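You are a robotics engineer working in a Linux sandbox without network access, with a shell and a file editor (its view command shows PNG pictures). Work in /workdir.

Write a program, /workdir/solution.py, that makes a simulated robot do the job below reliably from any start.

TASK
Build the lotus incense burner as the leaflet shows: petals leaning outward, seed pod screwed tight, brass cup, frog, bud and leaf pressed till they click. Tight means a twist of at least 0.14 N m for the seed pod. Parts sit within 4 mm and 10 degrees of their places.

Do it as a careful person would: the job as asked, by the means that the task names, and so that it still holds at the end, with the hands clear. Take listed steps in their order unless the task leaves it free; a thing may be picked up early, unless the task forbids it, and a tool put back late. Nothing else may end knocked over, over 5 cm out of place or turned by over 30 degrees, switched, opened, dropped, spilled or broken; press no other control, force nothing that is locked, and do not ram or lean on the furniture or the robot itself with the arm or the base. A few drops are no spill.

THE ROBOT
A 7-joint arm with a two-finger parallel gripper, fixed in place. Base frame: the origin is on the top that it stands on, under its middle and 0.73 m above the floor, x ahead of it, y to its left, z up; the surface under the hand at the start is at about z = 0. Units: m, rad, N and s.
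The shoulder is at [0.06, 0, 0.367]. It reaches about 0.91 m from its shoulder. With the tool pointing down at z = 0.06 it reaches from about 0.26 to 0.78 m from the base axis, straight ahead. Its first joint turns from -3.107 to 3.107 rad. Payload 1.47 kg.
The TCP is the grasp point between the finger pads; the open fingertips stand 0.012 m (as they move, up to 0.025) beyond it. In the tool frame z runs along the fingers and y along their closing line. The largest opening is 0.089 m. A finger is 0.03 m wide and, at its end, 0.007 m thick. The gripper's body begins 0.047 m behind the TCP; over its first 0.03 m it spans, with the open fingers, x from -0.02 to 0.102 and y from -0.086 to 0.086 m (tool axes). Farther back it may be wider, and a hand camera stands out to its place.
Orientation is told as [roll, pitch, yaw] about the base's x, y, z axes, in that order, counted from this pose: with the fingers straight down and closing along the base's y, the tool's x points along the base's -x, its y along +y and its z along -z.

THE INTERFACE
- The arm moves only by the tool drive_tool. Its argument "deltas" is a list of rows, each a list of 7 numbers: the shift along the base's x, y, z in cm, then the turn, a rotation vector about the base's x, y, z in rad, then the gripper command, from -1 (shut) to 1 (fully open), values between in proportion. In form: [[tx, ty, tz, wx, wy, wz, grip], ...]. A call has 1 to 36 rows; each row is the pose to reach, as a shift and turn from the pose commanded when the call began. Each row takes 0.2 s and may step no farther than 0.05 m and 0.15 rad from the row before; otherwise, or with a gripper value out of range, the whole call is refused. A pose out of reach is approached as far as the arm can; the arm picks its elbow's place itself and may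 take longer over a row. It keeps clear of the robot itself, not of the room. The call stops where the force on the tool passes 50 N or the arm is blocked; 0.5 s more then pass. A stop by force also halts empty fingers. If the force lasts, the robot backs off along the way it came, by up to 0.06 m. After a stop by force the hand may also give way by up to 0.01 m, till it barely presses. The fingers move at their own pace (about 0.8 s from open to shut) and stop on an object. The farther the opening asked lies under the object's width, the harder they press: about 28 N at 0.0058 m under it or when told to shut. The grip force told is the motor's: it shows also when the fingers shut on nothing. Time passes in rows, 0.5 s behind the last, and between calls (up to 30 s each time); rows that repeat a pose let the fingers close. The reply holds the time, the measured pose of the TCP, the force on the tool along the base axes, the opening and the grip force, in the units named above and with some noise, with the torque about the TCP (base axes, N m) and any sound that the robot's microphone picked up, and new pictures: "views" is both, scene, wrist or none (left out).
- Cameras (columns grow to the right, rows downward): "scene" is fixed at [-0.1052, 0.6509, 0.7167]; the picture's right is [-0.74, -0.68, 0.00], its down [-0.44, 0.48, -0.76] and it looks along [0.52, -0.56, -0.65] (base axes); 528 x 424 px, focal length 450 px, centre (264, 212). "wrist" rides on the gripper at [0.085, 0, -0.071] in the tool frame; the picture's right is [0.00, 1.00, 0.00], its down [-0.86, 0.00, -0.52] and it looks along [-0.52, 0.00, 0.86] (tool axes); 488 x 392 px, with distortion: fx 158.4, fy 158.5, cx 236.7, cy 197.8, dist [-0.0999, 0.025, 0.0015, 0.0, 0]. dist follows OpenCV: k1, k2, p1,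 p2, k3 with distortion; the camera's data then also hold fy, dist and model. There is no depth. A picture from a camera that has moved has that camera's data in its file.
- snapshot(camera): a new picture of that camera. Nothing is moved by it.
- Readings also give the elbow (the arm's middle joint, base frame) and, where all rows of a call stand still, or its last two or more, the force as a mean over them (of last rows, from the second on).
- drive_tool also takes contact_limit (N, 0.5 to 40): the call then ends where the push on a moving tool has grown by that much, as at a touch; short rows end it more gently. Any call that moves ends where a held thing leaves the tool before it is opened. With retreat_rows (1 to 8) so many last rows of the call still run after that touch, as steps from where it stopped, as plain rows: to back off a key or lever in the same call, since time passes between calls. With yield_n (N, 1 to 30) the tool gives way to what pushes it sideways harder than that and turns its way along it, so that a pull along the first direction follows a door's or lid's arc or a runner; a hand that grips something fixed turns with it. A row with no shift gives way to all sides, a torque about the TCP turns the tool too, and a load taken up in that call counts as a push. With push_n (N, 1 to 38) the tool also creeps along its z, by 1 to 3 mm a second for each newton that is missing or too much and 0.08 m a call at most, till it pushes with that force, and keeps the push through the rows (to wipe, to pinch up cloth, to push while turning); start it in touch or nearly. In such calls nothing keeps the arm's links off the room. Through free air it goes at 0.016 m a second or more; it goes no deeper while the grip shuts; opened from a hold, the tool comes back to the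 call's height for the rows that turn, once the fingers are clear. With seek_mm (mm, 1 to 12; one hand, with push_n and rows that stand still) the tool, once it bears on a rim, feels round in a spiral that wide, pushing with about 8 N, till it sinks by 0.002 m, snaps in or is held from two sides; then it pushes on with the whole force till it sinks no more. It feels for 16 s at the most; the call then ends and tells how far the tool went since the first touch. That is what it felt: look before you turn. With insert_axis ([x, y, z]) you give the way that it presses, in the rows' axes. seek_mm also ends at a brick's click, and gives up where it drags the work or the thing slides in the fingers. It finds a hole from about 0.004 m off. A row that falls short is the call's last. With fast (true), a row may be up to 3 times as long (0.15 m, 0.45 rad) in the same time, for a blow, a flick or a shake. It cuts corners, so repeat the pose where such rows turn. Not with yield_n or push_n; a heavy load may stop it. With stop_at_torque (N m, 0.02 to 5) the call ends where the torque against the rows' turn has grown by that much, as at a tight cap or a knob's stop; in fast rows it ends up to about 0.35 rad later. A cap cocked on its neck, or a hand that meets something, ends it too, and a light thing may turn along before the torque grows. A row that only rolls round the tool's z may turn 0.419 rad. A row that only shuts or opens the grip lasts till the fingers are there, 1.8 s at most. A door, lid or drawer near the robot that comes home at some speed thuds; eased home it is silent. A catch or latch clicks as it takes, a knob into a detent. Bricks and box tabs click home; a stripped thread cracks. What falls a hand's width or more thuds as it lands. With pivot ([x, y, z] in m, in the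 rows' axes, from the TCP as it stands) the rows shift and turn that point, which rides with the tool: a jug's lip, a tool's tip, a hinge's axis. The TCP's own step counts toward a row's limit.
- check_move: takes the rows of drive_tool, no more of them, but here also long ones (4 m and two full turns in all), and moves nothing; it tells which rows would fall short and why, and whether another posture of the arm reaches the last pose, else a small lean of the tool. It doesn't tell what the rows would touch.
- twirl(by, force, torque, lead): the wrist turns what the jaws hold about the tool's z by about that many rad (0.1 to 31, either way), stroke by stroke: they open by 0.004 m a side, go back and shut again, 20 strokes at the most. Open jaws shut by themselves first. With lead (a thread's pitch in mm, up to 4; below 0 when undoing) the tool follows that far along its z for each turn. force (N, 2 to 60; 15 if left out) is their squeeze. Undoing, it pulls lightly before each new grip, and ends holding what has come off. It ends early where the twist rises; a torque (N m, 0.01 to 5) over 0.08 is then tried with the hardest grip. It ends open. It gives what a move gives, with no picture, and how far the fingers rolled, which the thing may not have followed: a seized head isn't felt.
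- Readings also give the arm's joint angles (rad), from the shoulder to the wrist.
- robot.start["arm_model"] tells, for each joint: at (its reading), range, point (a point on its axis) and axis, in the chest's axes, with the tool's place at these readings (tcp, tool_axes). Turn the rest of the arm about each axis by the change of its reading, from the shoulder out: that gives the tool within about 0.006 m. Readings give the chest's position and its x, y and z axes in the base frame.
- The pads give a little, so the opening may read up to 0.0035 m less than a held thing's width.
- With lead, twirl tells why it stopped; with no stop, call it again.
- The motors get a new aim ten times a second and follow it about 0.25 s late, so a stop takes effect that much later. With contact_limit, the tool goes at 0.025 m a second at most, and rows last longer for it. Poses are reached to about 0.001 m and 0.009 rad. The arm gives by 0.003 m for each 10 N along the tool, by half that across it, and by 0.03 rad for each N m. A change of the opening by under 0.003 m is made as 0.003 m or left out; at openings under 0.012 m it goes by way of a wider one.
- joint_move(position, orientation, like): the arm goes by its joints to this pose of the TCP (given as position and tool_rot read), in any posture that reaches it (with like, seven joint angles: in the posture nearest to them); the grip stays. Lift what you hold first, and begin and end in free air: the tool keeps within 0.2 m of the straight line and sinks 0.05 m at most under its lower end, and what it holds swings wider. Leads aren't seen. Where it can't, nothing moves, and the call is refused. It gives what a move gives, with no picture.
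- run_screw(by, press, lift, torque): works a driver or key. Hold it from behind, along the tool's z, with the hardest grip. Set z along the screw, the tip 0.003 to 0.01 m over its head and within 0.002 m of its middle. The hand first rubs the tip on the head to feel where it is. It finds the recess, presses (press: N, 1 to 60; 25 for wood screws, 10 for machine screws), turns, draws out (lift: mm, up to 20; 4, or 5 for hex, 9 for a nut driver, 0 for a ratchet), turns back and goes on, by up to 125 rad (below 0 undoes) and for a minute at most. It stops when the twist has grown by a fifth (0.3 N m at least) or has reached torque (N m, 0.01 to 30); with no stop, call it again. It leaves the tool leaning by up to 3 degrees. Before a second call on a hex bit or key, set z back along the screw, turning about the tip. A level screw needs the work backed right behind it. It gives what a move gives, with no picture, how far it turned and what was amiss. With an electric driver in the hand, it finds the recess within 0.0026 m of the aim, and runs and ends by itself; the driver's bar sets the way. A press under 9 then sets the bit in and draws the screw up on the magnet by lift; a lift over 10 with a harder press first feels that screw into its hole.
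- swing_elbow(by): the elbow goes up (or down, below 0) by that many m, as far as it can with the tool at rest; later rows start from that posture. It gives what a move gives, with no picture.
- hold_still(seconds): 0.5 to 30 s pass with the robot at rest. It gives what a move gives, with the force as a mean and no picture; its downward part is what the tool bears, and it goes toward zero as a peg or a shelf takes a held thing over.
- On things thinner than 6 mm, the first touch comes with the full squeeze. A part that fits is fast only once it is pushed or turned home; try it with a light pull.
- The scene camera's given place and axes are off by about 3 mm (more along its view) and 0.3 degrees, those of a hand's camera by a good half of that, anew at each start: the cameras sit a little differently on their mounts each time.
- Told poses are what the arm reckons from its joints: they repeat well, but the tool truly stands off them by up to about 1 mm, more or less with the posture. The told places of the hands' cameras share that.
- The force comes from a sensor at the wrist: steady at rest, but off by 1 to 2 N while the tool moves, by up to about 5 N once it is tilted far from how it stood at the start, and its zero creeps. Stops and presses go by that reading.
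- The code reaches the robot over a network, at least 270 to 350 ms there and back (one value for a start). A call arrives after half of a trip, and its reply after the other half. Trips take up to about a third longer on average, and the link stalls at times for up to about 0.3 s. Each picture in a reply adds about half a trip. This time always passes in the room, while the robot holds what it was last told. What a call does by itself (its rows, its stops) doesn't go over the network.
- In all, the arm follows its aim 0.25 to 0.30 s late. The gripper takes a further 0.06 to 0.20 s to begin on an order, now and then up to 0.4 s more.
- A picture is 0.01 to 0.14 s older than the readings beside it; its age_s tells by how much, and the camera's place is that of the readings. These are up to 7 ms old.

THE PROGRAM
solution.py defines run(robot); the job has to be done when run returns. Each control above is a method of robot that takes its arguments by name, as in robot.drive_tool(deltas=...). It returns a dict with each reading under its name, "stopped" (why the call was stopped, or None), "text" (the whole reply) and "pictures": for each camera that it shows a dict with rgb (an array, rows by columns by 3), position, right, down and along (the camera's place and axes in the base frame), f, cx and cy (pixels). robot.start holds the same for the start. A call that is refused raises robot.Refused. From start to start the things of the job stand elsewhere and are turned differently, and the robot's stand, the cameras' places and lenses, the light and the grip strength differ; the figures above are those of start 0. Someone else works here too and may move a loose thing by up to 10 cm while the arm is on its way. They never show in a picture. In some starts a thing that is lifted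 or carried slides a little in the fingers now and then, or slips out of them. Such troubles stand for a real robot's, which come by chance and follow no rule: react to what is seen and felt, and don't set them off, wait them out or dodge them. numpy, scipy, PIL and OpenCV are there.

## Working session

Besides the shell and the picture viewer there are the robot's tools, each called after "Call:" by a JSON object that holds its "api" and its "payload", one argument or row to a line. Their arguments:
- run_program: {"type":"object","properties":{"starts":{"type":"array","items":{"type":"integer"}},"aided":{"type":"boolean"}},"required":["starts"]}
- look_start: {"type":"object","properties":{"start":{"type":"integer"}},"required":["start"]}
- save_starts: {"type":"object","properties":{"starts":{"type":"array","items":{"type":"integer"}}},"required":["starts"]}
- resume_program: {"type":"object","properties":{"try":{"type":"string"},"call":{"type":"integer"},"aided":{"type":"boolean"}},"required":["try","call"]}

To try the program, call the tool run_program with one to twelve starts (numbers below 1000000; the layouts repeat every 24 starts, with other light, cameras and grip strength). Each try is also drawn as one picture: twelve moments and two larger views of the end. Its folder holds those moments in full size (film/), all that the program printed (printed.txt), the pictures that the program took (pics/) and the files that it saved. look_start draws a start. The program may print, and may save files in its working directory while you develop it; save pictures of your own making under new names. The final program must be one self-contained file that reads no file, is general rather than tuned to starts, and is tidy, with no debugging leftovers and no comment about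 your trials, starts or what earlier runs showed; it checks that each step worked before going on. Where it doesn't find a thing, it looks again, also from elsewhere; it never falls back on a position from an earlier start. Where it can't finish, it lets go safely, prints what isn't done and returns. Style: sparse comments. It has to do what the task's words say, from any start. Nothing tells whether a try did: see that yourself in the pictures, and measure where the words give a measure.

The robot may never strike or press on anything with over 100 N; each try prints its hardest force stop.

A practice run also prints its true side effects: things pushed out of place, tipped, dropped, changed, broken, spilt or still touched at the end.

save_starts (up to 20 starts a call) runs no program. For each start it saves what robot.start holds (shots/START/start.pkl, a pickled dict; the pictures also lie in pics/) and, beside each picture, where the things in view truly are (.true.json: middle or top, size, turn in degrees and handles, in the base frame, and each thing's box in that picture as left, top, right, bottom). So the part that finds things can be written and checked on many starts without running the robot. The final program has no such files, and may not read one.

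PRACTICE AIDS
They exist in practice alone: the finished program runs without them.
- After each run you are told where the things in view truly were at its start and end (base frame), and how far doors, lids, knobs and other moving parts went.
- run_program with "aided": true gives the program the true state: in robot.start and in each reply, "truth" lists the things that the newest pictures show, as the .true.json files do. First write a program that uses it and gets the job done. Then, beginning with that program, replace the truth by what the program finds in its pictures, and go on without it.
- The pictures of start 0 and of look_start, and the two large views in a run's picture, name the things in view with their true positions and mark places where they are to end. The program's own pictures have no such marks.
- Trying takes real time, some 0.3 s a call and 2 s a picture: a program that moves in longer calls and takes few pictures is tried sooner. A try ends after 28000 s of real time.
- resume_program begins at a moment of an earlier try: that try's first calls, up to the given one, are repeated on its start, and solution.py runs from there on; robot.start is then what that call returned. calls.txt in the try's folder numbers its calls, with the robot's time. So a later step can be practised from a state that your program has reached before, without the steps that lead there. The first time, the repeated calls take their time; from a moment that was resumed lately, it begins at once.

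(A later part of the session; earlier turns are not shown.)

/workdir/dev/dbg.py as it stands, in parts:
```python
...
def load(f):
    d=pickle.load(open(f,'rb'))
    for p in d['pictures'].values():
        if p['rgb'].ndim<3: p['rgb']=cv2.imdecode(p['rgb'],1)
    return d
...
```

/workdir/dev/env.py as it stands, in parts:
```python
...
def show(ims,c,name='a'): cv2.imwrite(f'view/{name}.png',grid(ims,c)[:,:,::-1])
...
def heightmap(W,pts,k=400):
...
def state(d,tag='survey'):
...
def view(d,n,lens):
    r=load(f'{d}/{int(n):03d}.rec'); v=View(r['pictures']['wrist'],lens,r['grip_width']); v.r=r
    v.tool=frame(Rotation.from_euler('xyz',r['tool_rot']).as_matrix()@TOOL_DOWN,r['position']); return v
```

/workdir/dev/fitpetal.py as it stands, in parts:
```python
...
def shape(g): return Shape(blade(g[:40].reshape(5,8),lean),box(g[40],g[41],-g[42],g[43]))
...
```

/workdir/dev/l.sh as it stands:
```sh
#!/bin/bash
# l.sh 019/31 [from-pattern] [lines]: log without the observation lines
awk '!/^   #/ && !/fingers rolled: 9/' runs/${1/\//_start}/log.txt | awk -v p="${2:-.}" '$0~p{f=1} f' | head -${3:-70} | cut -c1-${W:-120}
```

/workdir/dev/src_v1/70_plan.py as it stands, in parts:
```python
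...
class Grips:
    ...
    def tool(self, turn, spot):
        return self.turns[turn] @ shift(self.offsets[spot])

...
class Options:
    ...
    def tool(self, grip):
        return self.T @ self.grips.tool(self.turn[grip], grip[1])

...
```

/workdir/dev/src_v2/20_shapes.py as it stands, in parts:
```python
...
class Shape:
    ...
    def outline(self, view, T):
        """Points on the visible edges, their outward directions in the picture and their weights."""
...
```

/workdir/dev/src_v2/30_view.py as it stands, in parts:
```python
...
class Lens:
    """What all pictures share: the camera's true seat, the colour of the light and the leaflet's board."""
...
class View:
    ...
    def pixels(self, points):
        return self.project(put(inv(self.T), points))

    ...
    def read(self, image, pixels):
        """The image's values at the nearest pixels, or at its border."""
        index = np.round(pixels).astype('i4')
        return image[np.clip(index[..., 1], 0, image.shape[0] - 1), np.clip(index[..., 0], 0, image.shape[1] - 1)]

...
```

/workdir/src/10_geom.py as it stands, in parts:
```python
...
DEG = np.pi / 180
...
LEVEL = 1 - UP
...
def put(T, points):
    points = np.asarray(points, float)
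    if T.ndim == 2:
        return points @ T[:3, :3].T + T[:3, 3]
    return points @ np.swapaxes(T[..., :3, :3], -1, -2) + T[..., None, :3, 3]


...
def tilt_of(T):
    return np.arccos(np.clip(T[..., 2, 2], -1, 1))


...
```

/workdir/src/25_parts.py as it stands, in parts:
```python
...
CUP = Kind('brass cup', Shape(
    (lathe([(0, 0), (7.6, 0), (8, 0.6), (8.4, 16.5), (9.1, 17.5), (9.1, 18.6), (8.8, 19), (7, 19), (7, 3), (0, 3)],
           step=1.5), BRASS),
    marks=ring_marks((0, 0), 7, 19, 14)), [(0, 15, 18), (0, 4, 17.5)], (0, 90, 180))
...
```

View /workdir/runs/019_start31/film.png

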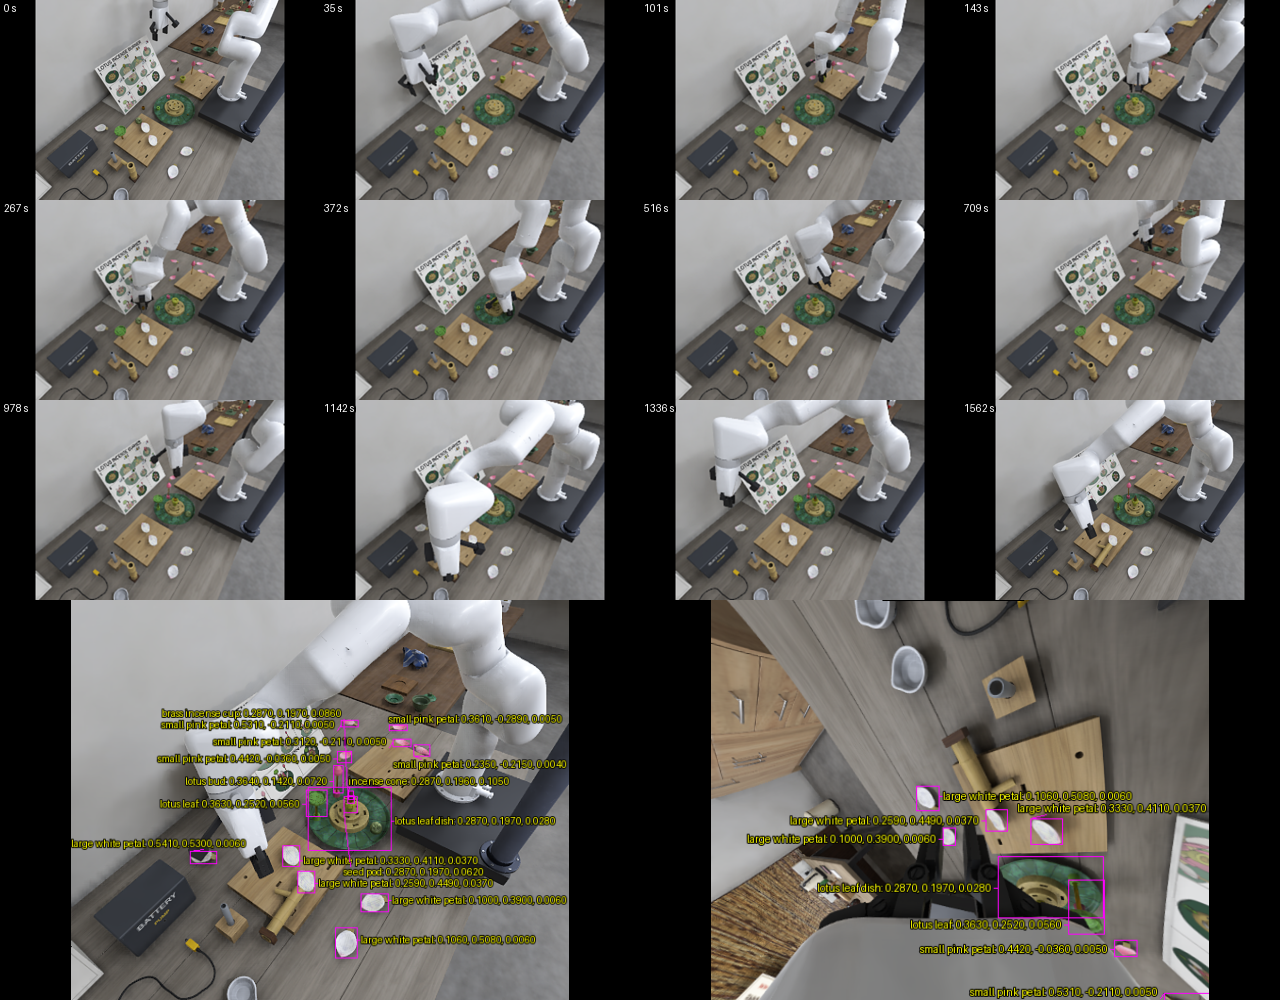

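```bash
cd /workdir && dev/l.sh 019/31 "TICK leaf" 80 | cut -c1-150
```

```text
TICK leaf #159 c394 t945
#162 c398 t952 incense cone 452,-129,-0 t1 y-135 m0.81 v2
  plan 0.5 dish 286,197,85 t0 y0 lean 8 8 pad 0,0,23  out 0s
  held #165 w12.0 s0.90 -0.4,-0.2,22.6 0,-4,2
  seated #174 s0.79 -1.3,-1.0,4.1 r 3.6,-3.7,-0.1
! #176 forgot incense cone 287,197,79 t0 y0
! #176 c429 advance the incense cone is not where it was
! #178 forgot incense cone 302,168,4 t24 y-130
! #178 c434 advance the incense cone is not where it was
! #204 c488 search_for the incense cone is nowhere to be seen
! #204 c488 advance the incense cone is nowhere to be seen
! #230 c541 search_for the incense cone is nowhere to be seen
! #230 c541 advance the incense cone is nowhere to be seen
! #255 c591 search_for the incense cone is nowhere to be seen
! #255 c591 advance the incense cone is nowhere to be seen
  found #263 220,608,6 t90 y-87 m0.41
! #265 forgot incense cone 220,608,6 t90 y-87
! #265 c615 advance the incense cone is not where it was
! #267 forgot incense cone 235,601,48 t99 y128
! #267 c621 advance the incense cone is not where it was
! #269 forgot incense cone 228,602,38 t104 y140
! #269 c625 advance the incense cone is not where it was
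! #271 forgot incense cone 265,604,44 t74 y174
! #271 c631 advance the incense cone is not where it was
! #273 forgot incense cone 265,604,45 t81 y135
! #273 c635 advance the incense cone is not where it was
! #275 forgot incense cone 265,603,44 t74 y151
! #275 c639 advance the incense cone is not where it was
! #277 forgot incense cone 265,604,46 t82 y-122
! #277 c643 advance the incense cone is not where it was
! #279 forgot incense cone 265,604,44 t76 y149
! #279 c647 advance the incense cone is not where it was
! #281 forgot incense cone 265,603,45 t80 y-117
! #281 c651 advance the incense cone is not where it was
! #283 forgot incense cone 228,602,36 t97 y91
! #283 c655 advance the incense cone is not where it was
! #285 forgot incense cone 265,604,42 t65 y127
! #285 c661 advance the incense cone is not where it was
! #287 forgot incense cone 265,604,43 t61 y-29
! #287 c665 advance the incense cone is not where it was
! #289 forgot incense cone 265,604,47 t84 y-105
! #289 c669 advance the incense cone is not where it was
! #291 forgot incense cone 265,603,44 t76 y-97
! #291 c673 advance the incense cone is not where it was
! #293 forgot incense cone 228,603,33 t85 y54
! #293 c677 advance the incense cone is not where it was
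! #295 forgot incense cone 265,603,49 t96 y-4
! #295 c683 advance the incense cone is not where it was
end 1561.6 cpu 221 mem 344
```

```bash
cd /workdir && grep -n -A45 "held #94" runs/019_start34/log.txt | cut -c1-110; grep -n -A12 "held #235" runs/019_start34/log.txt | cut -c1-110
```

```text
71:  held #94 w52.7 s0.92 0.5,0.4,10.8 1,-0,-0
72-   #95 h80.8 0.9,-0.8 r 0.2,-0.2 s82 f98 F 0,0,0 
73-   #96 h38.4 1.9,1.9 r 0.8,-1.5 s82 f99 F -0,-0,0 
74-   #97 h21.6 -1.7,-0.6 r -0.0,1.1 s82 f99 F -0,0,0 
75-   #98 h18.6 -1.1,-1.4 r -0.6,1.0 s83 f99 F -0,0,1 L3
76-   #99 h20.7 -1.6,-2.0 r -0.9,1.4 s81 f99 F 0,0,0 
77-   #100 h18.4 0.7,1.0 r 0.5,-0.5 s27 f99 F -0,0,0 L3
78-   #101 h20.7 0.1,0.1 r 0.1,0.1 s84 f99 F 0,0,-0 
79-   #102 h18.6 0.2,0.3 r 0.3,-0.1 s85 f99 F -0,-0,1 L3
80-   #103 h20.5 0.1,0.0 r 0.1,0.1 s84 f99 F -0,-0,0 
81-   #104 h18.3 2.8,1.3 r 0.3,-2.0 s83 f99 F 0,-0,1 L3
82-   #105 h20.5 0.5,-0.2 r -0.1,-0.2 s83 f99 F 0,-0,-0 
83-   #106 h18.4 -0.5,0.2 r 0.4,-0.2 s85 f99 F -0,-0,1 L3
84-   #107 h20.7 -1.9,-1.7 r -0.5,1.1 s84 f99 F 0,-0,-0 
85-   #108 h18.2 3.7,3.9 r 0.9,-2.9 s81 f98 F -0,-0,1 L3
86-   #109 h20.4 1.5,2.1 r 0.4,-1.1 s81 f99 F 0,0,-0 
87-   #110 h18.5 2.8,0.9 r 0.7,-1.7 s33 f99 F 0,-0,1 L3
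88-   #111 h20.7 0.4,-0.8 r 0.4,0.0 s85 f99 F 0,0,0 
89-   #112 h18.5 0.4,0.9 r 0.1,-1.1 s80 f99 F 0,-0,1 L3
90-   #113 h20.8 -1.9,-1.5 r -0.9,0.9 s80 f99 F 0,0,0 
91-   #114 h18.3 3.3,3.7 r 1.0,-1.8 s33 f99 F 0,-0,1 L3
92-   #115 h20.4 2.5,2.8 r 0.6,-1.2 s29 f99 F 0,-0,-0 
93-   #116 h18.4 -0.6,-1.8 r -0.1,0.2 s86 f99 F 0,-0,0 L3
94-   #117 h20.6 -1.6,-2.4 r -0.1,0.8 s82 f99 F 0,-0,-0 
95-   #118 h17.7 0.5,0.6 r -0.8,0.8 s36 f99 F 0,-0,1 L3
96-   #119 h19.7 -0.2,0.5 r -0.6,1.2 s86 f99 F 0,-0,-0 
97-   #120 h17.5 2.2,-0.1 r 0.1,-0.7 s88 f99 F 0,0,1 L3
98-   #121 h19.9 2.9,0.8 r 0.2,-1.2 s81 f99 F 0,-1,-0 
99-   #122 h17.4 -2.5,-1.2 r -0.1,0.6 s88 f99 F 0,-1,1 L3
100-   #123 h20.2 -2.5,-1.6 r -0.2,0.7 s84 f99 F 0,-0,-0 
101-   #124 h17.4 1.1,1.8 r -0.1,0.2 s83 f99 F 0,-0,1 L3
102-   #125 h20.2 1.9,1.7 r -0.2,-0.3 s83 f99 F 1,-0,-0 
103-   #126 h17.3 -1.4,-0.9 r 0.3,0.4 s86 f99 F 0,0,0 L3
104-   #127 h20.4 -1.7,-1.6 r 0.0,0.6 s86 f99 F 0,-0,-1 
105-   #128 h17.3 -0.6,1.6 r 0.3,-0.3 s85 f99 F -0,0,1 L3
106-   #129 h20.0 -1.2,0.7 r -0.1,0.2 s79 f99 F 0,0,-0 
107-! #129 c288 advance the leaf does not go in
108-  replan 3.5 rack 383,514,3 t0 y-0 lean None 77 pad -0,1,13  in 3s
109-   #131 h80.2 0.4,0.1 r -0.1,-0.0 s81 f85 F 1,0,-1 
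110-   #132 h39.7 -0.1,0.1 r -0.4,0.1 s78 f92 F 1,-0,-0 
111-   #133 h20.9 -0.2,-2.6 r -0.6,1.0 s81 f98 F 1,-0,-0 
112-   #134 h16.8 -0.2,1.9 r 1.1,-0.6 s86 f99 F 1,-0,0 L3
113-   #135 h19.5 -0.1,2.9 r 1.2,-1.1 s83 f97 F 1,-0,-1 
114-   #136 h16.9 -0.2,-1.0 r -0.1,0.5 s85 f97 F 1,-1,0 L3
115-   #137 h19.8 -0.1,-2.7 r -0.7,1.2 s79 f99 F 1,-0,-0 
116-   #138 h17.0 0.1,1.3 r 0.3,-0.7 s86 f98 F 1,-0,0 L3
212:  held #235 w52.7 s0.91 -0.5,-1.2,11.4 -0,0,0
213-   #236 h79.9 2.0,-0.1 r 0.9,-0.6 s79 f91 F 1,0,-0 
214-   #237 h33.9 -2.3,-0.8 r -1.2,-0.1 s45 f90 F 1,-0,-1 
215-   #238 h17.7 1.5,0.4 r 0.7,0.1 s40 f92 F 1,-0,-0 
216-   #239 h0.1 -0.4,-0.3 r -0.3,-0.2 s37 f88 F 1,0,0 L3
217-   #240 h0.1 -0.2,-0.1 r -0.4,-0.2 s30 f86 F 0,0,0 L5
218-#244 c491 t1056 leaf 414,243,10 t3 y-157 m0.65 v2
219-  plan 0.1 dish 410,241,12 t0 y4 lean 3 0 pad 0,0,11  out 1s
220-  held #247 w52.7 s0.66 0.3,0.6,10.0 0,-0,1
221-   #248 h81.3 -0.3,-0.5 r -0.2,0.4 s71 f89 F 1,0,-0 
222-   #249 h34.5 -1.4,0.6 r -1.4,0.7 s70 f80 F 1,-1,-0 
223-   #250 h17.4 1.9,-0.1 r 1.7,-0.1 s65 f88 F 0,0,-0 
224-   #251 h10.5 0.8,1.1 r -0.1,0.4 s74 f86 F 2,1,0 L3
```

```bash
cd /workdir && cat dev/zoom.py dev/pics.py; cat > /tmp/a.py <<'E'
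exec(open('dev/env.py').read())
d='runs/019_start31'
W,K=state(d,'end')
P=K.points; 
sp=np.array([.2,.66,0])
print(sorted(glob.glob(d+'/*.state')))
for n in range(176,266):
    v=view(d,n,W.lens); 
    if norm(v.tool[:3,3]*LEVEL-sp)<.3: print(n,v.r['t'],(v.tool[:3,3]*1000).round(),round(180-tilt_of(v.tool)/DEG))
W0,K0=state(d,'survey')
show([heightmap(W0,K0.points),heightmap(W,K.points)],2)
E
OMP_NUM_THREADS=1 python /tmp/a.py; python - <<'E'
import json,glob
for f in glob.glob('/workdir/shots/7/pics/*scene.true.json'):
    for t in json.load(open(f)) if isinstance(json.load(open(f)),list) else json.load(open(f))['things']: print(t)
E
```

```text
exec(open('dev/env.py').read())
# zoom.py RUN/START x,y,z half_mm n n ... : crops about a world point (mm)
ims=[]; N=int(os.environ.get('N',200))
for a in sys.argv[1:]:
    if '/' in a: d='runs/'+a.replace('/','_start'); continue
    if ',' in a: *P,R=np.array(a.split(','),float)*MM; P=np.array(P); continue
    r=load(f'{d}/{int(a):03d}.rec'); L=Lens(); L.light,L.correction=r['light'],r['corr']; v=view(d,a,L)
    c=v.pixels(P); h=R*v.focal[0]/norm(P-v.T[:3,3]); k=N/2/h; M=np.array([[k,0,N/2-k*c[0]],[0,k,N/2-k*c[1]]])
    im=cv2.warpAffine(np.clip(v.rgb*(140/L.light),0,255).astype('u1'),M,(N,N),flags=cv2.INTER_CUBIC); cv2.putText(im,a,(2,12),0,.45,(255,255,0),1); ims.append(im)
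show(ims,min(len(ims),int(os.environ.get('C',8))))
exec(open('dev/env.py').read())
d=sys.argv[1]; ims=[]
for n in sys.argv[2:]:
    r=load(f'{d}/{int(n):03d}.rec'); im=np.clip(r['pictures']['wrist']['rgb']*(125/r['light']),0,255).astype('u1').copy(); cv2.putText(im,n,(2,12),0,.5,(255,255,0),1); ims.append(im[:330])
show(ims,3 if len(ims)!=4 else 2)
['runs/019_start31/015.state', 'runs/019_start31/027.state', 'runs/019_start31/032.state', 'runs/019_start31/044.state', 'runs/019_start31/048.state', 'runs/019_start31/061.state', 'runs/019_start31/066.state', 'runs/019_start31/085.state', 'runs/019_start31/097.state', 'runs/019_start31/114.state', 'runs/019_start31/126.state', 'runs/019_start31/130.state', 'runs/019_start31/142.state', 'runs/019_start31/146.state', 'runs/019_start31/158.state', 'runs/019_start31/162.state', 'runs/019_start31/end.state', 'runs/019_start31/survey.state']
183 1052.8 [438. 478. 259.] 10
184 1057.3 [384. 555. 268.] 23
186 1064.3 [205. 637. 270.] 14
187 1068.7 [ 86. 571. 259.] 9
189 1079.4 [ 98. 614. 294.] 10
190 1082.2 [143. 529. 293.] 9
191 1085.4 [432. 551. 310.] 16
202 1127.9 [466. 538. 320.] 26
203 1131.1 [158. 642. 299.] 10
204 1133.9 [104. 541. 292.] 9
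205 1139.4 [138. 534. 239.] 9
206 1142.3 [181. 674. 263.] 14
218 1193.4 [420. 491. 265.] 10
219 1196.6 [413. 571. 285.] 18
220 1201.0 [210. 624. 268.] 9
222 1209.3 [142. 506. 263.] 9
223 1215.3 [147. 658. 307.] 18
224 1218.3 [167. 466. 291.] 9
225 1223.0 [452. 554. 322.] 29
236 1268.5 [477. 556. 276.] 22
237 1271.8 [145. 677. 256.] 10
238 1275.1 [ 67. 501. 236.] 9
239 1280.8 [151. 463. 275.] 9
240 1284.0 [199. 636. 285.] 13
241 1286.9 [397. 574. 289.] 13
252 1338.2 [455. 566. 317.] 16
254 1345.2 [178. 531. 286.] 9
255 1348.1 [163. 644. 294.] 11
256 1356.0 [ 93. 552. 228.] 9
257 1358.9 [105. 670. 251.] 21
258 1362.1 [468. 531. 250.] 22
264 1397.0 [198. 632. 161.] 4
265 1400.4 [270. 562. 165.] 24
{'name': 'lotus leaf dish', 'centre': [0.287, 0.198, 0.028], 'size': [0.24, 0.24, 0.055], 'yaw': -90.0, 'tilt': 0, 'foot_top_z': [0.0, 0.055], 'box': [153, 193, 244, 265]}
{'name': 'small pink petal', 'centre': [0.361, -0.289, 0.005], 'size': [0.024, 0.034, 0.064], 'yaw': -138.0, 'tilt': 69, 'foot_top_z': [-0.018, 0.028], 'box': [333, 349, 350, 379]}
{'name': 'small pink petal', 'centre': [0.312, -0.211, 0.005], 'size': [0.024, 0.034, 0.064], 'yaw': -162.0, 'tilt': 69, 'foot_top_z': [-0.018, 0.028], 'box': [291, 334, 311, 359]}
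{'name': 'small pink petal', 'centre': [0.531, -0.211, 0.005], 'size': [0.024, 0.034, 0.064], 'yaw': 8.0, 'tilt': 69, 'foot_top_z': [-0.018, 0.028], 'box': [363, 287, 383, 307]}
{'name': 'small pink petal', 'centre': [0.235, -0.215, 0.004], 'size': [0.024, 0.034, 0.064], 'yaw': 167.0, 'tilt': 113, 'foot_top_z': [-0.02, 0.028], 'box': [258, 360, 288, 378]}
{'name': 'small pink petal', 'centre': [0.442, -0.036, 0.005], 'size': [0.024, 0.034, 0.064], 'yaw': -97.0, 'tilt': 69, 'foot_top_z': [-0.018, 0.028], 'box': [290, 252, 306, 272]}
{'name': 'large white petal', 'centre': [0.106, 0.508, 0.006], 'size': [0.041, 0.046, 0.06], 'yaw': 102.0, 'tilt': 52, 'foot_top_z': [-0.029, 0.041]}
{'name': 'large white petal', 'centre': [0.259, 0.449, 0.037], 'size': [0.041, 0.046, 0.06], 'yaw': -1.0, 'tilt': 2, 'foot_top_z': [0.006, 0.067], 'box': [141, 160, 153, 179]}
{'name': 'large white petal', 'centre': [0.1, 0.39, 0.006], 'size': [0.041, 0.046, 0.06], 'yaw': 51.0, 'tilt': 52, 'foot_top_z': [-0.029, 0.041]}
{'name': 'large white petal', 'centre': [0.541, 0.53, 0.006], 'size': [0.041, 0.046, 0.06], 'yaw': 31.0, 'tilt': 52, 'foot_top_z': [-0.029, 0.041], 'box': [211, 121, 225, 136]}
{'name': 'large white petal', 'centre': [0.333, 0.411, 0.037], 'size': [0.041, 0.046, 0.06], 'yaw': -1.0, 'tilt': 2, 'foot_top_z': [0.006, 0.067], 'box': [169, 158, 182, 176]}
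{'name': 'incense cone', 'centre': [0.453, -0.13, 0.017], 'size': [0.013, 0.013, 0.034], 'yaw': -156.0, 'tilt': 0, 'foot_top_z': [0.0, 0.034], 'box': [323, 281, 329, 291]}
{'name': 'seed pod', 'centre': [0.356, -0.017, 0.041], 'size': [0.037, 0.037, 0.042], 'yaw': 84.0, 'tilt': 0, 'foot_top_z': [0.02, 0.062], 'box': [258, 255, 274, 274]}
{'name': 'brass incense cup', 'centre': [0.439, 0.296, 0.01], 'size': [0.018, 0.018, 0.019], 'yaw': 78.0, 'tilt': 0, 'foot_top_z': [0.0, 0.019], 'box': [225, 178, 232, 187]}
{'name': 'lotus bud', 'centre': [0.345, -0.13, 0.066], 'size': [0.026, 0.026, 0.123], 'yaw': -96.0, 'tilt': 3, 'foot_top_z': [0.003, 0.128], 'box': [287, 284, 299, 308]}
{'name': 'lotus leaf', 'centre': [0.396, 0.517, 0.05], 'size': [0.054, 0.054, 0.091], 'yaw': -91.0, 'tilt': 0, 'foot_top_z': [0.004, 0.095], 'box': [167, 119, 185, 145]}
```

```bash
cd /workdir && export OMP_NUM_THREADS=1; cp view/a.png view/b.png; python dev/pics.py runs/019_start31 241 252 254 255 256 257 258 259 264
```

```text
(no output)
```

View /workdir/view/a.png

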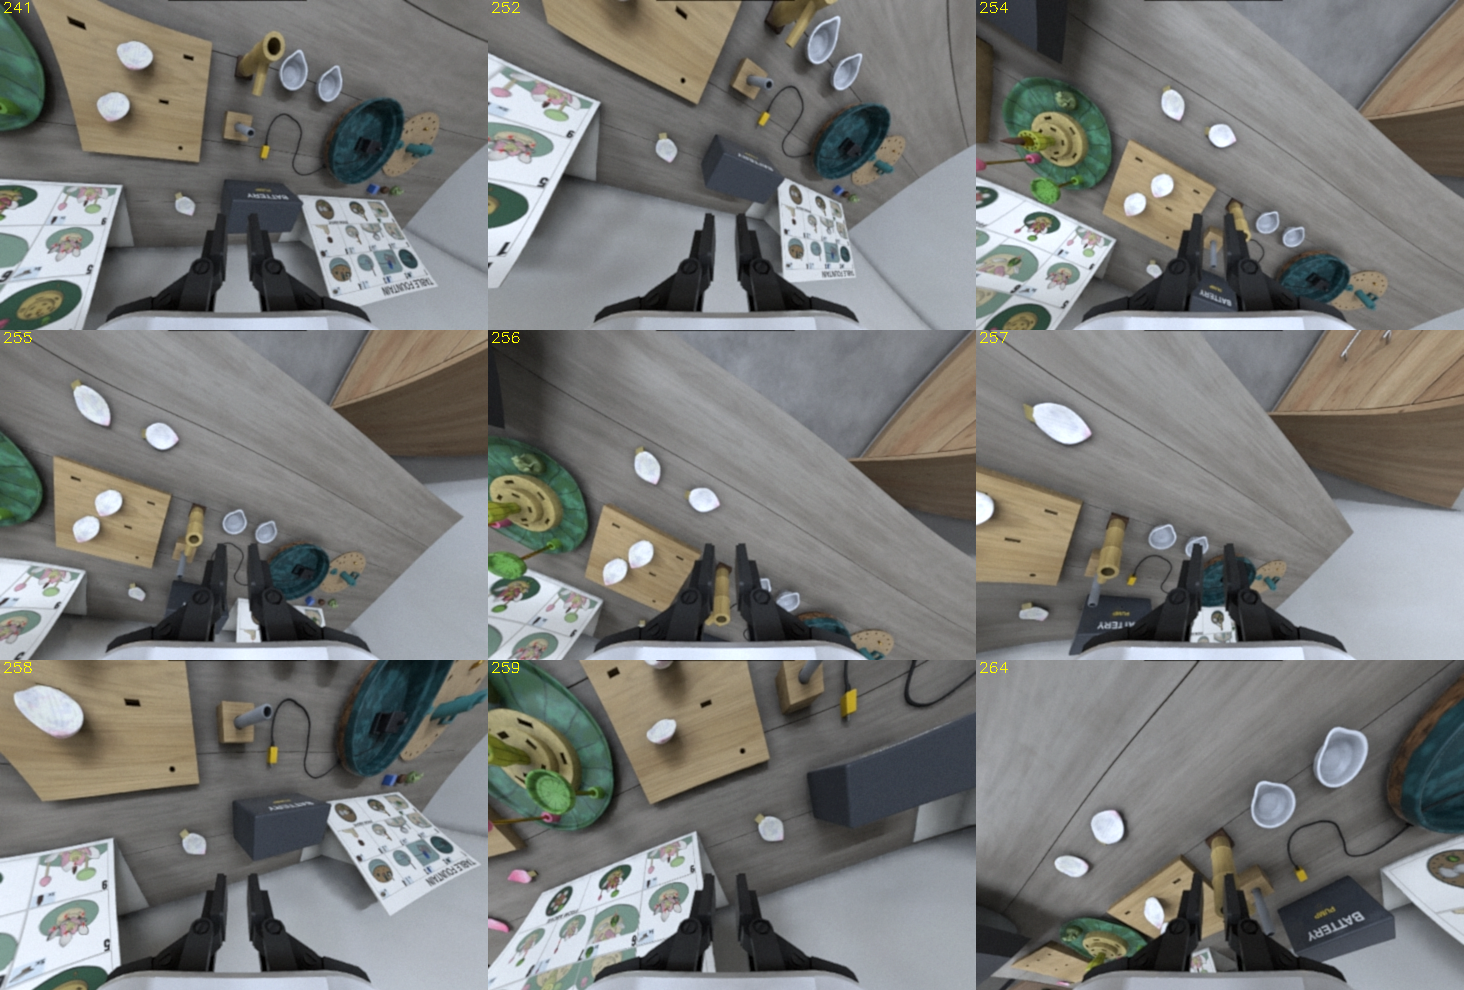

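View /workdir/view/b.png

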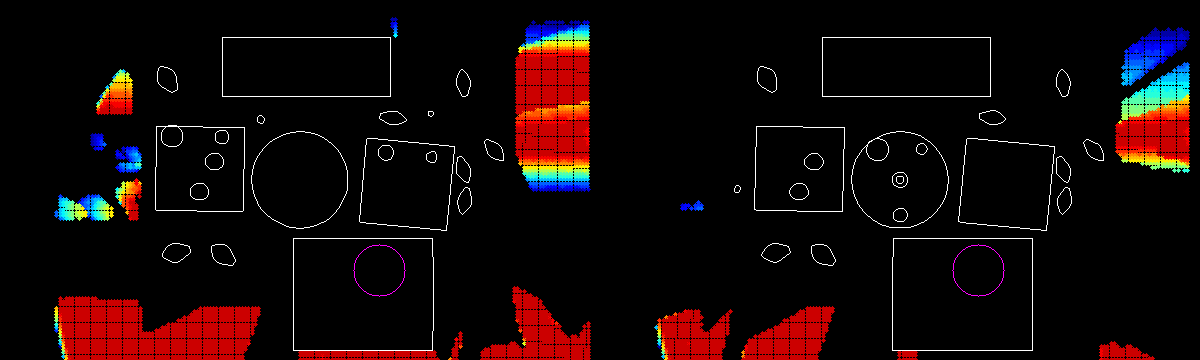

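```bash
cd /workdir && export OMP_NUM_THREADS=1; cat dev/obs.py; python dev/obs.py 019/34 102 108 116 134 238 239 250 251; cp view/a.png view/b.png;  python dev/zoom.py 019/34 378,-136,25,20 102 104 106 108 110 112 116 122 383,514,25,20 134 136 138 140 410,242,30,20 238 239 250 251
```

```text
exec(open('dev/env.py').read())
# usage: obs.py RUN n.. : zoom on the held part with its fitted outline (raw beside it if RAW=1)
ims=[]
for a in sys.argv[1:]:
    if not a.isdigit(): d=glob.glob('runs/'+a.replace('/','_start'))[0]; O=pickle.load(open(d+'/obs.pkl','rb')); continue
    n=int(a); r=load(f'{d}/{n:03d}.rec'); L=Lens(); L.light,L.correction=r['light'],r['corr']; v=view(d,n,L)
    name,T,S=O[n]; sh=BYNAME[name].shape; P=sh.outline(v,T)[0][::2]
    im=overlay(v,[(v.pixels(put(T,P)),(255,0,0))],int(os.environ.get('N',240)),int(os.environ.get('PAD',22))); cv2.putText(im,a,(2,12),0,.45,(255,255,0),1); ims.append(im)
show(ims,min(len(ims),6))
```

View /workdir/view/a.png

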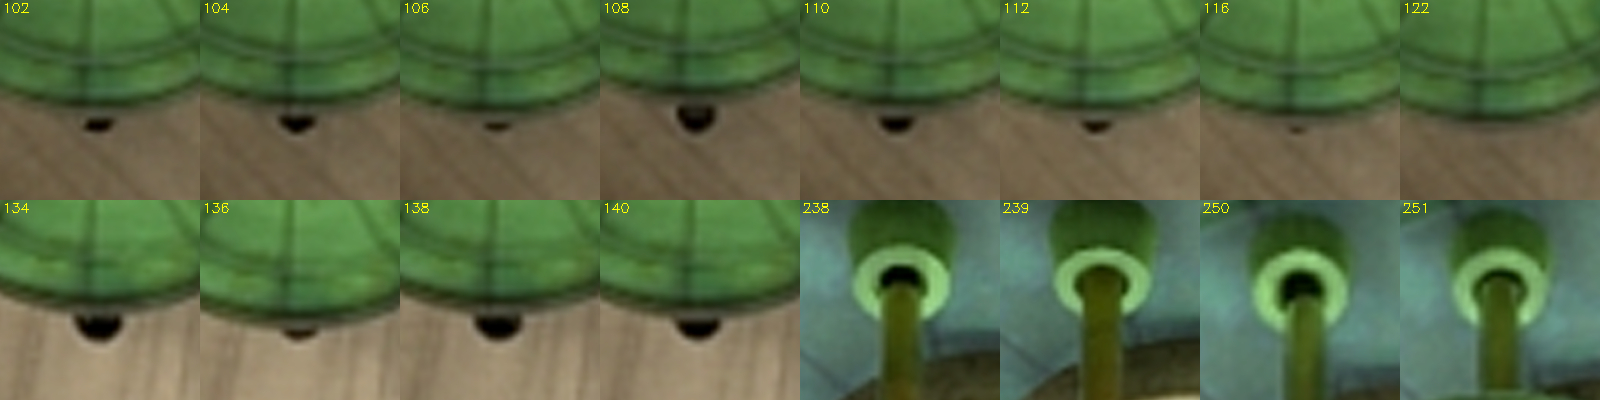

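View /workdir/view/b.png

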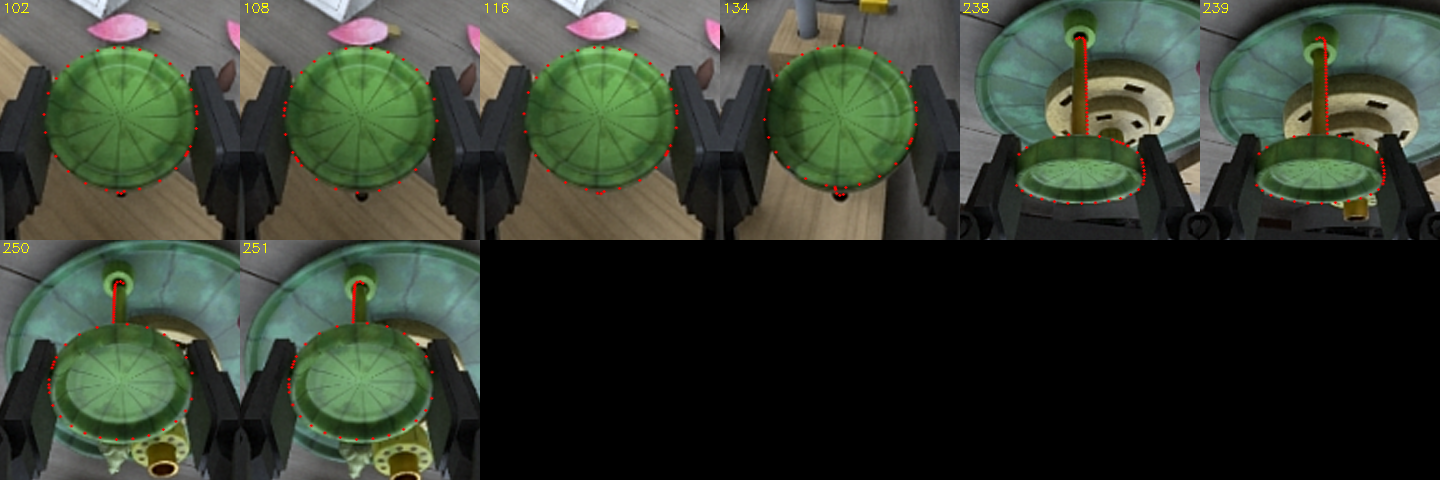

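```bash
cd /workdir && python - <<'E'
import json,glob,numpy as np
for s in range(24):
    T={}
    for f in glob.glob(f'shots/{s}/pics/*.true.json'):
        j=json.load(open(f)); j=j if isinstance(j,list) else j['things']
        for t in j: T[(t['name'],tuple(t['centre']))]=t
    L=list(T.values()); dish=[t for t in L if 'dish' in t['name']]
    def g(k): return ' '.join(f"{t['tilt']:.0f}/{t['centre'][2]*1000:.0f}" for t in L if k in t['name'] and 'dish' not in t['name']) or '-'
    print(s,dish and dish[0]['centre'][:2],'| pod',g('pod'),'| cup',g('cup'),'| frog',g('frog'),'| bud',g('bud'),'| leaf',g('leaf'),'| cone',g('cone'),'| P',' '.join(str(t['tilt']) for t in L if 'pink' in t['name']),'| W',' '.join(str(t['tilt']) for t in L if 'white' in t['name']))
E
cat dev/dbg.py | head -50
```

```text
0 [0.285, 0.035] | pod 0/41 | cup - | frog 0/36 | bud 3/66 | leaf 88/26 | cone 0/17 | P 35 69 69 2 69 | W 46 52 52 2 52
1 [0.305, -0.109] | pod 0/41 | cup 0/10 | frog 0/36 | bud 3/66 | leaf 0/50 0/133 | cone 0/17 | P 69 69 69 | W 52 52 52 52 52
2 [0.213, -0.242] | pod 0/41 | cup 0/10 | frog 0/36 | bud 3/66 | leaf 74/15 | cone 0/17 | P 69 69 69 69 | W 52 52 52 52 2
3 [0.265, 0.067] | pod 0/41 | cup 0/10 | frog 0/36 | bud 3/66 | leaf 0/50 | cone 0/17 | P 2 69 69 52 | W 52 46 46 52 52
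4 [0.292, 0.275] | pod 0/41 | cup 0/10 | frog - | bud 3/66 | leaf 74/16 | cone 0/17 | P 2 69 69 69 44 | W 29 52 2 23 52
5 [0.319, 0.182] | pod 0/41 | cup 0/10 | frog 0/36 | bud 3/66 | leaf 74/15 | cone 0/17 | P 69 69 69 69 69 | W 20 2 46 52
6 [0.294, -0.191] | pod 0/41 | cup - | frog 0/36 | bud 3/66 | leaf 74/15 | cone - | P 2 69 69 69 69 | W 2 52 2 52 2
7 [0.287, 0.198] | pod 0/41 | cup 0/10 | frog - | bud 3/66 | leaf 0/50 | cone 0/17 | P 69 69 69 113 69 | W 52 2 52 52 2
8 [0.319, 0.119] | pod 0/41 | cup 0/10 | frog - | bud 3/66 | leaf 74/16 | cone 0/17 | P 69 2 69 69 69 | W 52 53 52 52 2
9 [0.269, 0.04] | pod 0/41 | cup 0/10 | frog 0/36 | bud 3/66 | leaf 0/50 | cone 0/17 | P 69 69 66 69 69 | W 25 52 2 52
10 [0.34, 0.184] | pod 0/41 | cup 0/10 | frog - | bud 3/66 | leaf 74/15 | cone 0/17 | P 69 2 69 69 69 | W 2 52 52 2 2
11 [0.352, 0.091] | pod 0/41 | cup 0/10 | frog - | bud 3/66 | leaf 0/50 | cone 0/17 | P 69 52 69 69 70 | W 31 52 52 52 52
12 [0.336, 0.065] | pod 0/41 | cup 0/10 | frog 0/36 | bud 3/66 | leaf 88/25 | cone 0/17 | P 69 69 69 69 | W 52 2 46 52 2
13 [0.325, 0.089] | pod 0/41 | cup 0/10 | frog - | bud 3/66 | leaf 74/15 | cone 0/17 | P 113 69 69 2 69 | W 2 52 52 2 2
14 [0.318, 0.076] | pod 0/41 | cup 0/10 | frog 0/36 | bud 3/66 | leaf 0/50 | cone 0/17 | P 69 69 69 69 | W 52 52 2 52 52
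15 [0.29, 0.183] | pod 0/41 | cup - | frog 0/36 | bud 3/66 | leaf 0/50 | cone 0/17 | P 2 69 69 69 69 | W 52 2 52 52 33
16 [0.32, 0.183] | pod 0/41 | cup 0/10 | frog - | bud 3/66 | leaf 0/50 | cone 0/17 | P 2 70 69 69 67 | W 52 2 52 52 2
17 [0.277, 0.115] | pod 0/41 | cup 0/10 | frog - | bud 3/66 | leaf 74/16 | cone 0/17 | P 69 69 69 69 69 | W 52 52 46 52 52
18 [0.313, 0.178] | pod 0/41 | cup 0/10 | frog - | bud 3/66 | leaf 74/15 | cone 0/17 | P 69 66 69 2 69 | W 52 52 52 2 52
19 [0.288, 0.113] | pod 0/41 | cup 0/10 | frog 0/36 | bud 3/66 | leaf 0/50 | cone 0/17 | P 69 113 38 69 69 | W 52 52 2 52
20 [0.352, -0.098] | pod 0/41 | cup 0/10 | frog - | bud 3/66 | leaf 88/26 | cone 0/17 | P 37 2 69 36 69 | W 52 46 52 52 52
21 [0.302, 0.132] | pod 0/41 | cup 0/10 | frog - | bud 3/66 | leaf 74/15 | cone 0/17 | P 2 69 69 38 69 | W 52 52 29 52 2
22 [0.299, -0.107] | pod 0/41 | cup 0/10 | frog - | bud 3/66 | leaf 88/25 | cone 0/17 | P 69 69 2 69 69 | W 52 52 52 52 2
23 [0.27, -0.281] | pod 0/41 | cup 0/10 | frog - | bud 3/66 | leaf 0/50 | cone 0/17 | P 2 69 69 2 69 | W 52 52 52 52 52
import pickle, time
np.set_printoptions(precision=2, suppress=True, linewidth=170)
def extra(r): return [l[:230] for l in r['text'].split('\n') if not l.startswith(('t:','position','tool_rot','contact_f','torque','grip_w','grasp_f','joint','elbow','chest','truth'))]
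def brief(tag,r): print(tag,'p',r['position'],'F',r['contact_force'],'T',r['torque'],'w',r['grip_width'],extra(r))
def keep(r,name,**kw):
    d={k:v for k,v in r.items() if k not in('text','pictures')}; d.update(kw)
    d['pictures']={c:{**p,'rgb':cv2.imencode('.png',p['rgb'])[1]} for c,p in r['pictures'].items()}
    pickle.dump(d,open(name+'.rec','wb'))
def load(f):
    d=pickle.load(open(f,'rb'))
    for p in d['pictures'].values():
        if p['rgb'].ndim<3: p['rgb']=cv2.imdecode(p['rgb'],1)
    return d
KINDS={'small pink petal':PINK_PETAL,'large white petal':WHITE_PETAL,'seed pod':POD,'brass incense cup':CUP,'incense cone':CONE,'burner frog':FROG,'lotus bud':BUD,'lotus leaf':LEAF}
def overlay(v,sets,N=260,pad=8):
    allp=np.vstack([s[0] for s in sets]); lo=np.maximum(allp.min(0)-pad,0); hi=np.minimum(allp.max(0)+pad,v.rgb.shape[1::-1])
    c=(lo+hi)/2; half=max((hi-lo).max()/2,10); k=N/(2*half)
    M=np.array([[k,0,N/2-k*c[0]],[0,k,N/2-k*c[1]]])
    im=cv2.warpAffine(np.clip(v.rgb*(125/v.lens.light),0,255).astype('u1'),M,(N,N),flags=cv2.INTER_CUBIC)
    for uv,col in sets:
        for p in uv@M[:,:2].T+M[:,2]: cv2.circle(im,tuple(int(round(x*16)) for x in np.clip(p,-1e4,1e4)),14,col,-1,cv2.LINE_AA,4)
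    return im
def over(v,shape,T,N=260,text='',pad=8):
    P=shape.outline(v,T)[0]
    im=overlay(v,[(v.pixels(put(T,P if len(P) else shape.points[::9])),(255,0,0))],N,pad); cv2.putText(im,text,(2,12),0,.42,(255,255,0),1); return im
```

```bash
cd /workdir && grep -n -A22 "brass cup" runs/019_start33/log.txt | head -60 | cut -c1-110; export OMP_NUM_THREADS=1; python dev/obs.py 019/33 36 37 38 39 40 41 42 43 44
```

```text
16:#33 c77 t262 brass cup 445,-363,-1 t1 y-119 m0.50 v2
17-  plan 0.8 dish 268,40,76 t0 y-4 lean 23 23 pad 8,0,23  out 1s
18-  held #36 w17.7 s0.93 7.4,1.0,22.5 1,5,-3
19-   #37 h80.5 1.2,-0.1 r 5.8,-1.1 s31 f94 F 1,-0,-0 
20-   #38 h30.1 2.6,1.3 r -4.4,1.8 s30 f87 F 1,0,-0 
21:! #39 c95 advance the brass cup slid in the fingers
22-  replan 0.2 dish 267,40,76 t0 y-4 lean None 30 pad 7,1,24  out 0s
23-   #41 h79.9 -0.4,-0.0 r -0.4,0.5 s76 f90 F 0,-1,0 
24-   #42 h27.9 0.1,0.1 r 0.4,-0.3 s79 f85 F 0,-1,0 
25-   #43 h12.2 5.7,-1.9 r 3.9,-8.1 s58 f83 F 0,-1,-0 
26-   #44 h6.4 0.3,-0.1 r -0.4,-0.2 s73 f82 F 0,-1,0 L3
27:#48 c112 t334 brass cup 261,37,96 t93 y117 m0.57 v2
28-  plan 6.1 spot 187,-296,22 t0 y0 lean 32 67 pad 0,-0,23  out 8s
29:! #50 c119 advance the brass cup has moved
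30:#53 c129 t377 brass cup 323,555,9 t89 y-2 m0.59 v2
31-  plan 21.4 spot 305,522,11 t90 y-80 lean 1 0 pad 0,0,19  in 36s
32-! drag -28,-48,0
33-  confirm #54 -1.3,0.3,0.5
34-    press 3 329.2,555.8,14.7 F 0,0,1
35-    press 8 316.0,533.7,14.6 F -0,-1,2
36:#57 c144 t438 brass cup 313,540,9 t90 y21 m0.51 v2
37-  plan 21.9 spot 176,341,31 t90 y-120 lean 8 8 pad 0,-0,20  out 35s
38:#59 c148 t475 brass cup 259,39,95 t94 y113 m0.56 v2
39-  plan 6.8 spot 187,-296,22 t0 y0 lean 57 38 pad 8,0,23  out 8s
40-  confirm #61 -0.4,-0.0,-1.5
41-  held #62 w17.7 s0.33 10.4,-0.7,25.6 4,-6,3
42-   #63 h79.3 -1.5,2.7 r 2.6,8.7 s38 f82 F -0,-0,1 
43-   #64 h21.8 -0.0,0.6 r 0.0,-0.4 s34 f82 F -0,-0,1 
44-  found #68 183,-310,29 t90 y-111 m0.76
45:#71 c178 t548 brass cup 183,-311,29 t90 y-125 m0.78 v2
46-  plan 5.4 spot 187,-296,22 t0 y0 lean 23 67 pad 0,-0,22  out 7s
47-  held #74 w17.7 s0.63 -0.1,0.3,21.3 -0,0,-0
48-   #75 h79.7 -0.9,-1.4 r -0.4,0.4 s66 f82 F -0,-1,1 
49-   #76 h21.2 0.7,0.4 r -0.2,-0.5 s69 f82 F -0,-1,1 
50-  found #80 187,-294,39 t179 y66 m0.72
51:#83 c211 t625 brass cup 187,-295,39 t178 y66 m0.74 v2
52-  plan 8.3 spot 191,-289,31 t90 y-120 lean 23 68 pad -8,0,22  in 11s
53-  held #86 w17.7 s0.88 -8.3,1.0,21.3 2,-1,-0
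54-   #87 h-1.3 -79.6,-1.2 r -1.5,1.7 s86 f82 F 2,0,-2 
55-   #88 h-0.6 -22.0,-0.1 r -0.1,0.1 s82 f82 F 2,0,-2 
56-  found #92 181,-307,29 t90 y-108 m0.74
57:#95 c246 t709 brass cup 180,-307,29 t90 y-140 m0.78 v2
58-  plan 5.6 spot 187,-296,22 t0 y0 lean 23 67 pad 0,-0,22  out 7s
59-  held #98 w17.7 s0.67 0.4,0.0,21.1 -0,-0,-1
60-   #99 h80.0 -0.7,-1.2 r -1.3,1.3 s72 f82 F -0,-1,1 
61-   #100 h22.4 -0.2,-0.7 r -0.2,0.0 s67 f82 F -0,-2,1 
62-  found #104 187,-294,39 t179 y71 m0.72
63:#107 c281 t788 brass cup 187,-294,38 t180 y72 m0.71 v2
64-  plan 8.2 spot 191,-289,31 t90 y-120 lean 23 68 pad -8,0,22  in 8s
65-  held #110 w18.0 s0.92 -7.8,0.7,22.2 -1,-2,1
66-   #111 h-0.0 -80.4,-1.0 r 1.4,1.6 s86 f82 F 2,0,-2 
67-   #112 h-0.1 -21.9,-0.3 r -0.1,0.1 s79 f82 F 2,0,-2 
68-  found #116 181,-306,29 t90 y-103 m0.76
69:#119 c312 t862 brass cup 181,-306,29 t90 y91 m0.79 v2
70-  plan 5.6 spot 187,-296,22 t0 y0 lean 22 67 pad 0,-0,22  out 7s
71-  held #122 w18.0 s0.71 1.4,0.3,19.6 0,2,-1
72-   #123 h81.9 -1.3,-1.5 r 0.5,-1.3 s67 f82 F -0,-1,0 
73-   #124 h21.6 0.1,-0.4 r -0.5,0.3 s67 f82 F -0,-1,0 
74-  found #128 187,-293,39 t180 y71 m0.72
75:#131 c345 t939 brass cup 187,-293,38 t178 y71 m0.67 v2Traceback (most recent call last):
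  File "/workdir/dev/obs.py", line 7, in <module>
    name,T,S=O[n]; sh=BYNAME[name].shape; P=sh.outline(v,T)[0][::2]
             ~^^^
KeyError: 36
```

```bash
cd /workdir && export OMP_NUM_THREADS=1; cat > /tmp/a.py <<'E'
exec(open('dev/env.py').read())
ims=[]
for d,ns in (('runs/019_start33',(35,36,37,38,39,41,42,43,44,45)),):
  O=pickle.load(open(d+'/obs.pkl','rb'))
  for n in ns:
    r=load(f'{d}/{n:03d}.rec'); L=Lens(); L.light,L.correction=r['light'],r['corr']; v=view(d,n,L)
    im=np.clip(v.rgb*(150/L.light),0,255).astype('u1'); x0,y0,k=187,125,3
    im=cv2.resize(im[y0:y0+100,x0:x0+100],None,fx=k,fy=k,interpolation=cv2.INTER_CUBIC)
    if n in O:
        for p in (v.pixels(put(O[n][1],CUP.shape.outline(v,O[n][1])[0]))-(x0,y0)+.5)*k: cv2.circle(im,tuple(map(int,p)),1,(255,0,0),-1)
    cv2.putText(im,str(n),(2,12),0,.45,(255,255,0),1); ims.append(im)
show(ims,5)
E
python /tmp/a.py
```

```text
(no output)
```

View /workdir/view/a.png

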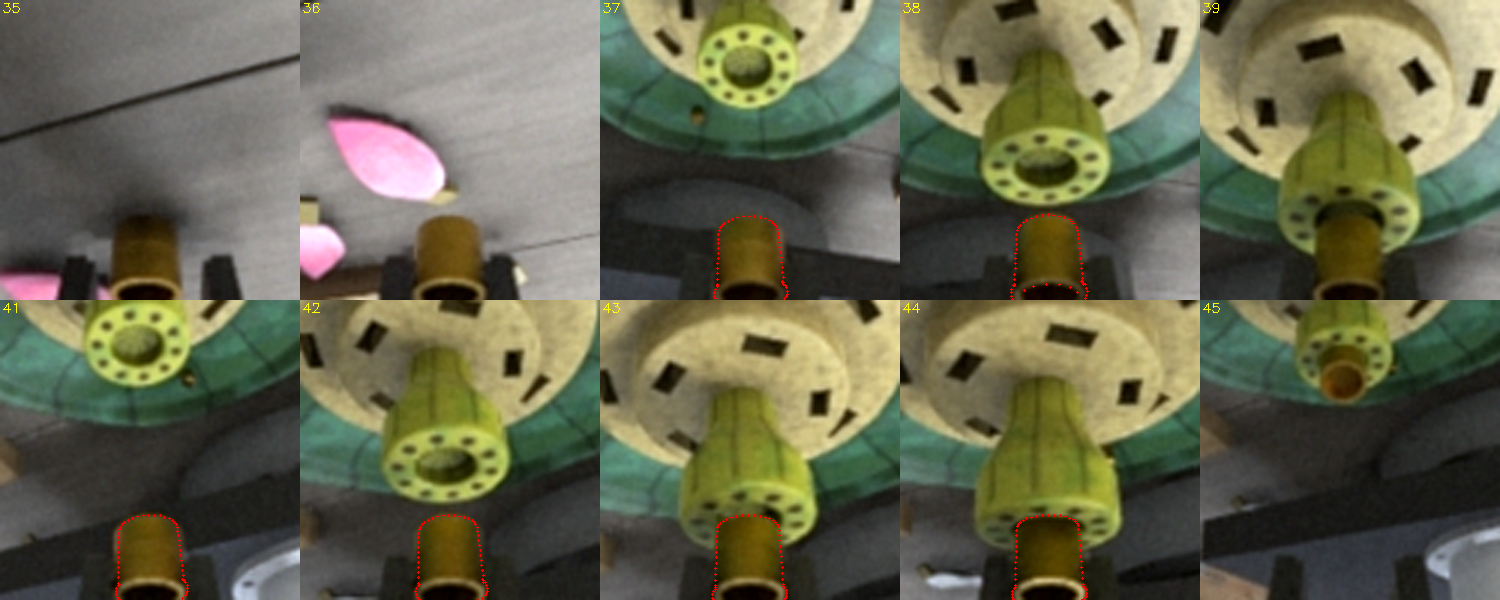

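```bash
cd /workdir
grep -n -B4 -A6 twirl runs/019_start30/calls.txt | cut -c1-200 | head -40; grep -n -A8 "down #" runs/019_start30/log.txt | head -24 | cut -c1-200;  grep -h -A6 "down #" runs/019_start3[134]/log.txt | grep -i -B1 -A2 "torque" | cut -c1-200
```

```text
62-62 150.5 s drive_tool
63-63 151.7 s drive_tool
64-64 155.0 s drive_tool
65-65 158.4 s drive_tool
66:66 197.9 s twirl
67:67 238.8 s twirl
68:68 254.4 s twirl
69-69 256.3 s drive_tool
70-70 258.6 s drive_tool
71-71 260.3 s drive_tool
72-72 264.0 s joint_move
73-73 265.1 s drive_tool
74-74 267.6 s joint_move
11:  down #29 lean 0 part -1.0,1.2,4.7 r 0.3,1.4,-156.6
12-     fingers rolled: 9.006
13-     fingers rolled: 9.006
14-     fingers rolled: 1.047 stopped: the twist at the wrist rose to the torque asked for
15-TICK seed pod #30 c72 t260
16-#33 c76 t269 brass cup -93,-421,-0 t0 y-25 m0.79 v2
17-  plan 0.7 dish 292,-191,76 t0 y-49 lean 7 8 pad 0,-0,23  out 1s
18-! #35 c85 advance the brass cup slipped out
19-  found #38 -93,-420,-0 t1 y-88 m0.78
--
44:  down #70 lean 0 part 0.2,1.4,1.3 r 2.1,-1.9,-38.7
45-    press 3 282.0,-174.7,96.4 F 0,0,0
46-    press 14 282.6,-174.8,96.4 F -0,0,1
47-     heard: snap
48-    press 26 281.9,-174.6,95.3 F -1,1,2
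49-TICK brass cup #70 c159 t438
50-#73 c163 t445 frog 529,-110,20 t0 y148 m0.81 v2
51-  plan 1.1 dish 271,-87,11 t0 y96 lean 15 15 pad 8,-0,22  in 1s
52-  held #76 w33.2 s0.66 9.5,0.9,21.4 1,1,6
--
59:  down #86 lean 10 part 0.3,-1.3,1.0 r 0.1,-3.5,-5.0
60-    press 3 276.0,-90.4,41.9 F 0,-0,0
61-    press 14 276.5,-90.4,41.7 F 0,0,2
62-     heard: snap
     fingers rolled: 9.006
     fingers rolled: 0.524 stopped: the twist at the wrist rose to the torque asked for
TICK seed pod #29 c71 t244
#32 c75 t252 brass cup 438,296,0 t0 y11 m0.78 v2
--
     fingers rolled: 9.006
     fingers rolled: 0.524 stopped: the twist at the wrist rose to the torque asked for
TICK seed pod #30 c72 t252
#33 c77 t262 brass cup 445,-363,-1 t1 y-119 m0.50 v2
--
     fingers rolled: 9.006
     fingers rolled: 0.524 stopped: the twist at the wrist rose to the torque asked for
TICK seed pod #29 c70 t236
#32 c75 t245 brass cup 458,-51,-0 t0 y149 m0.71 v2
```

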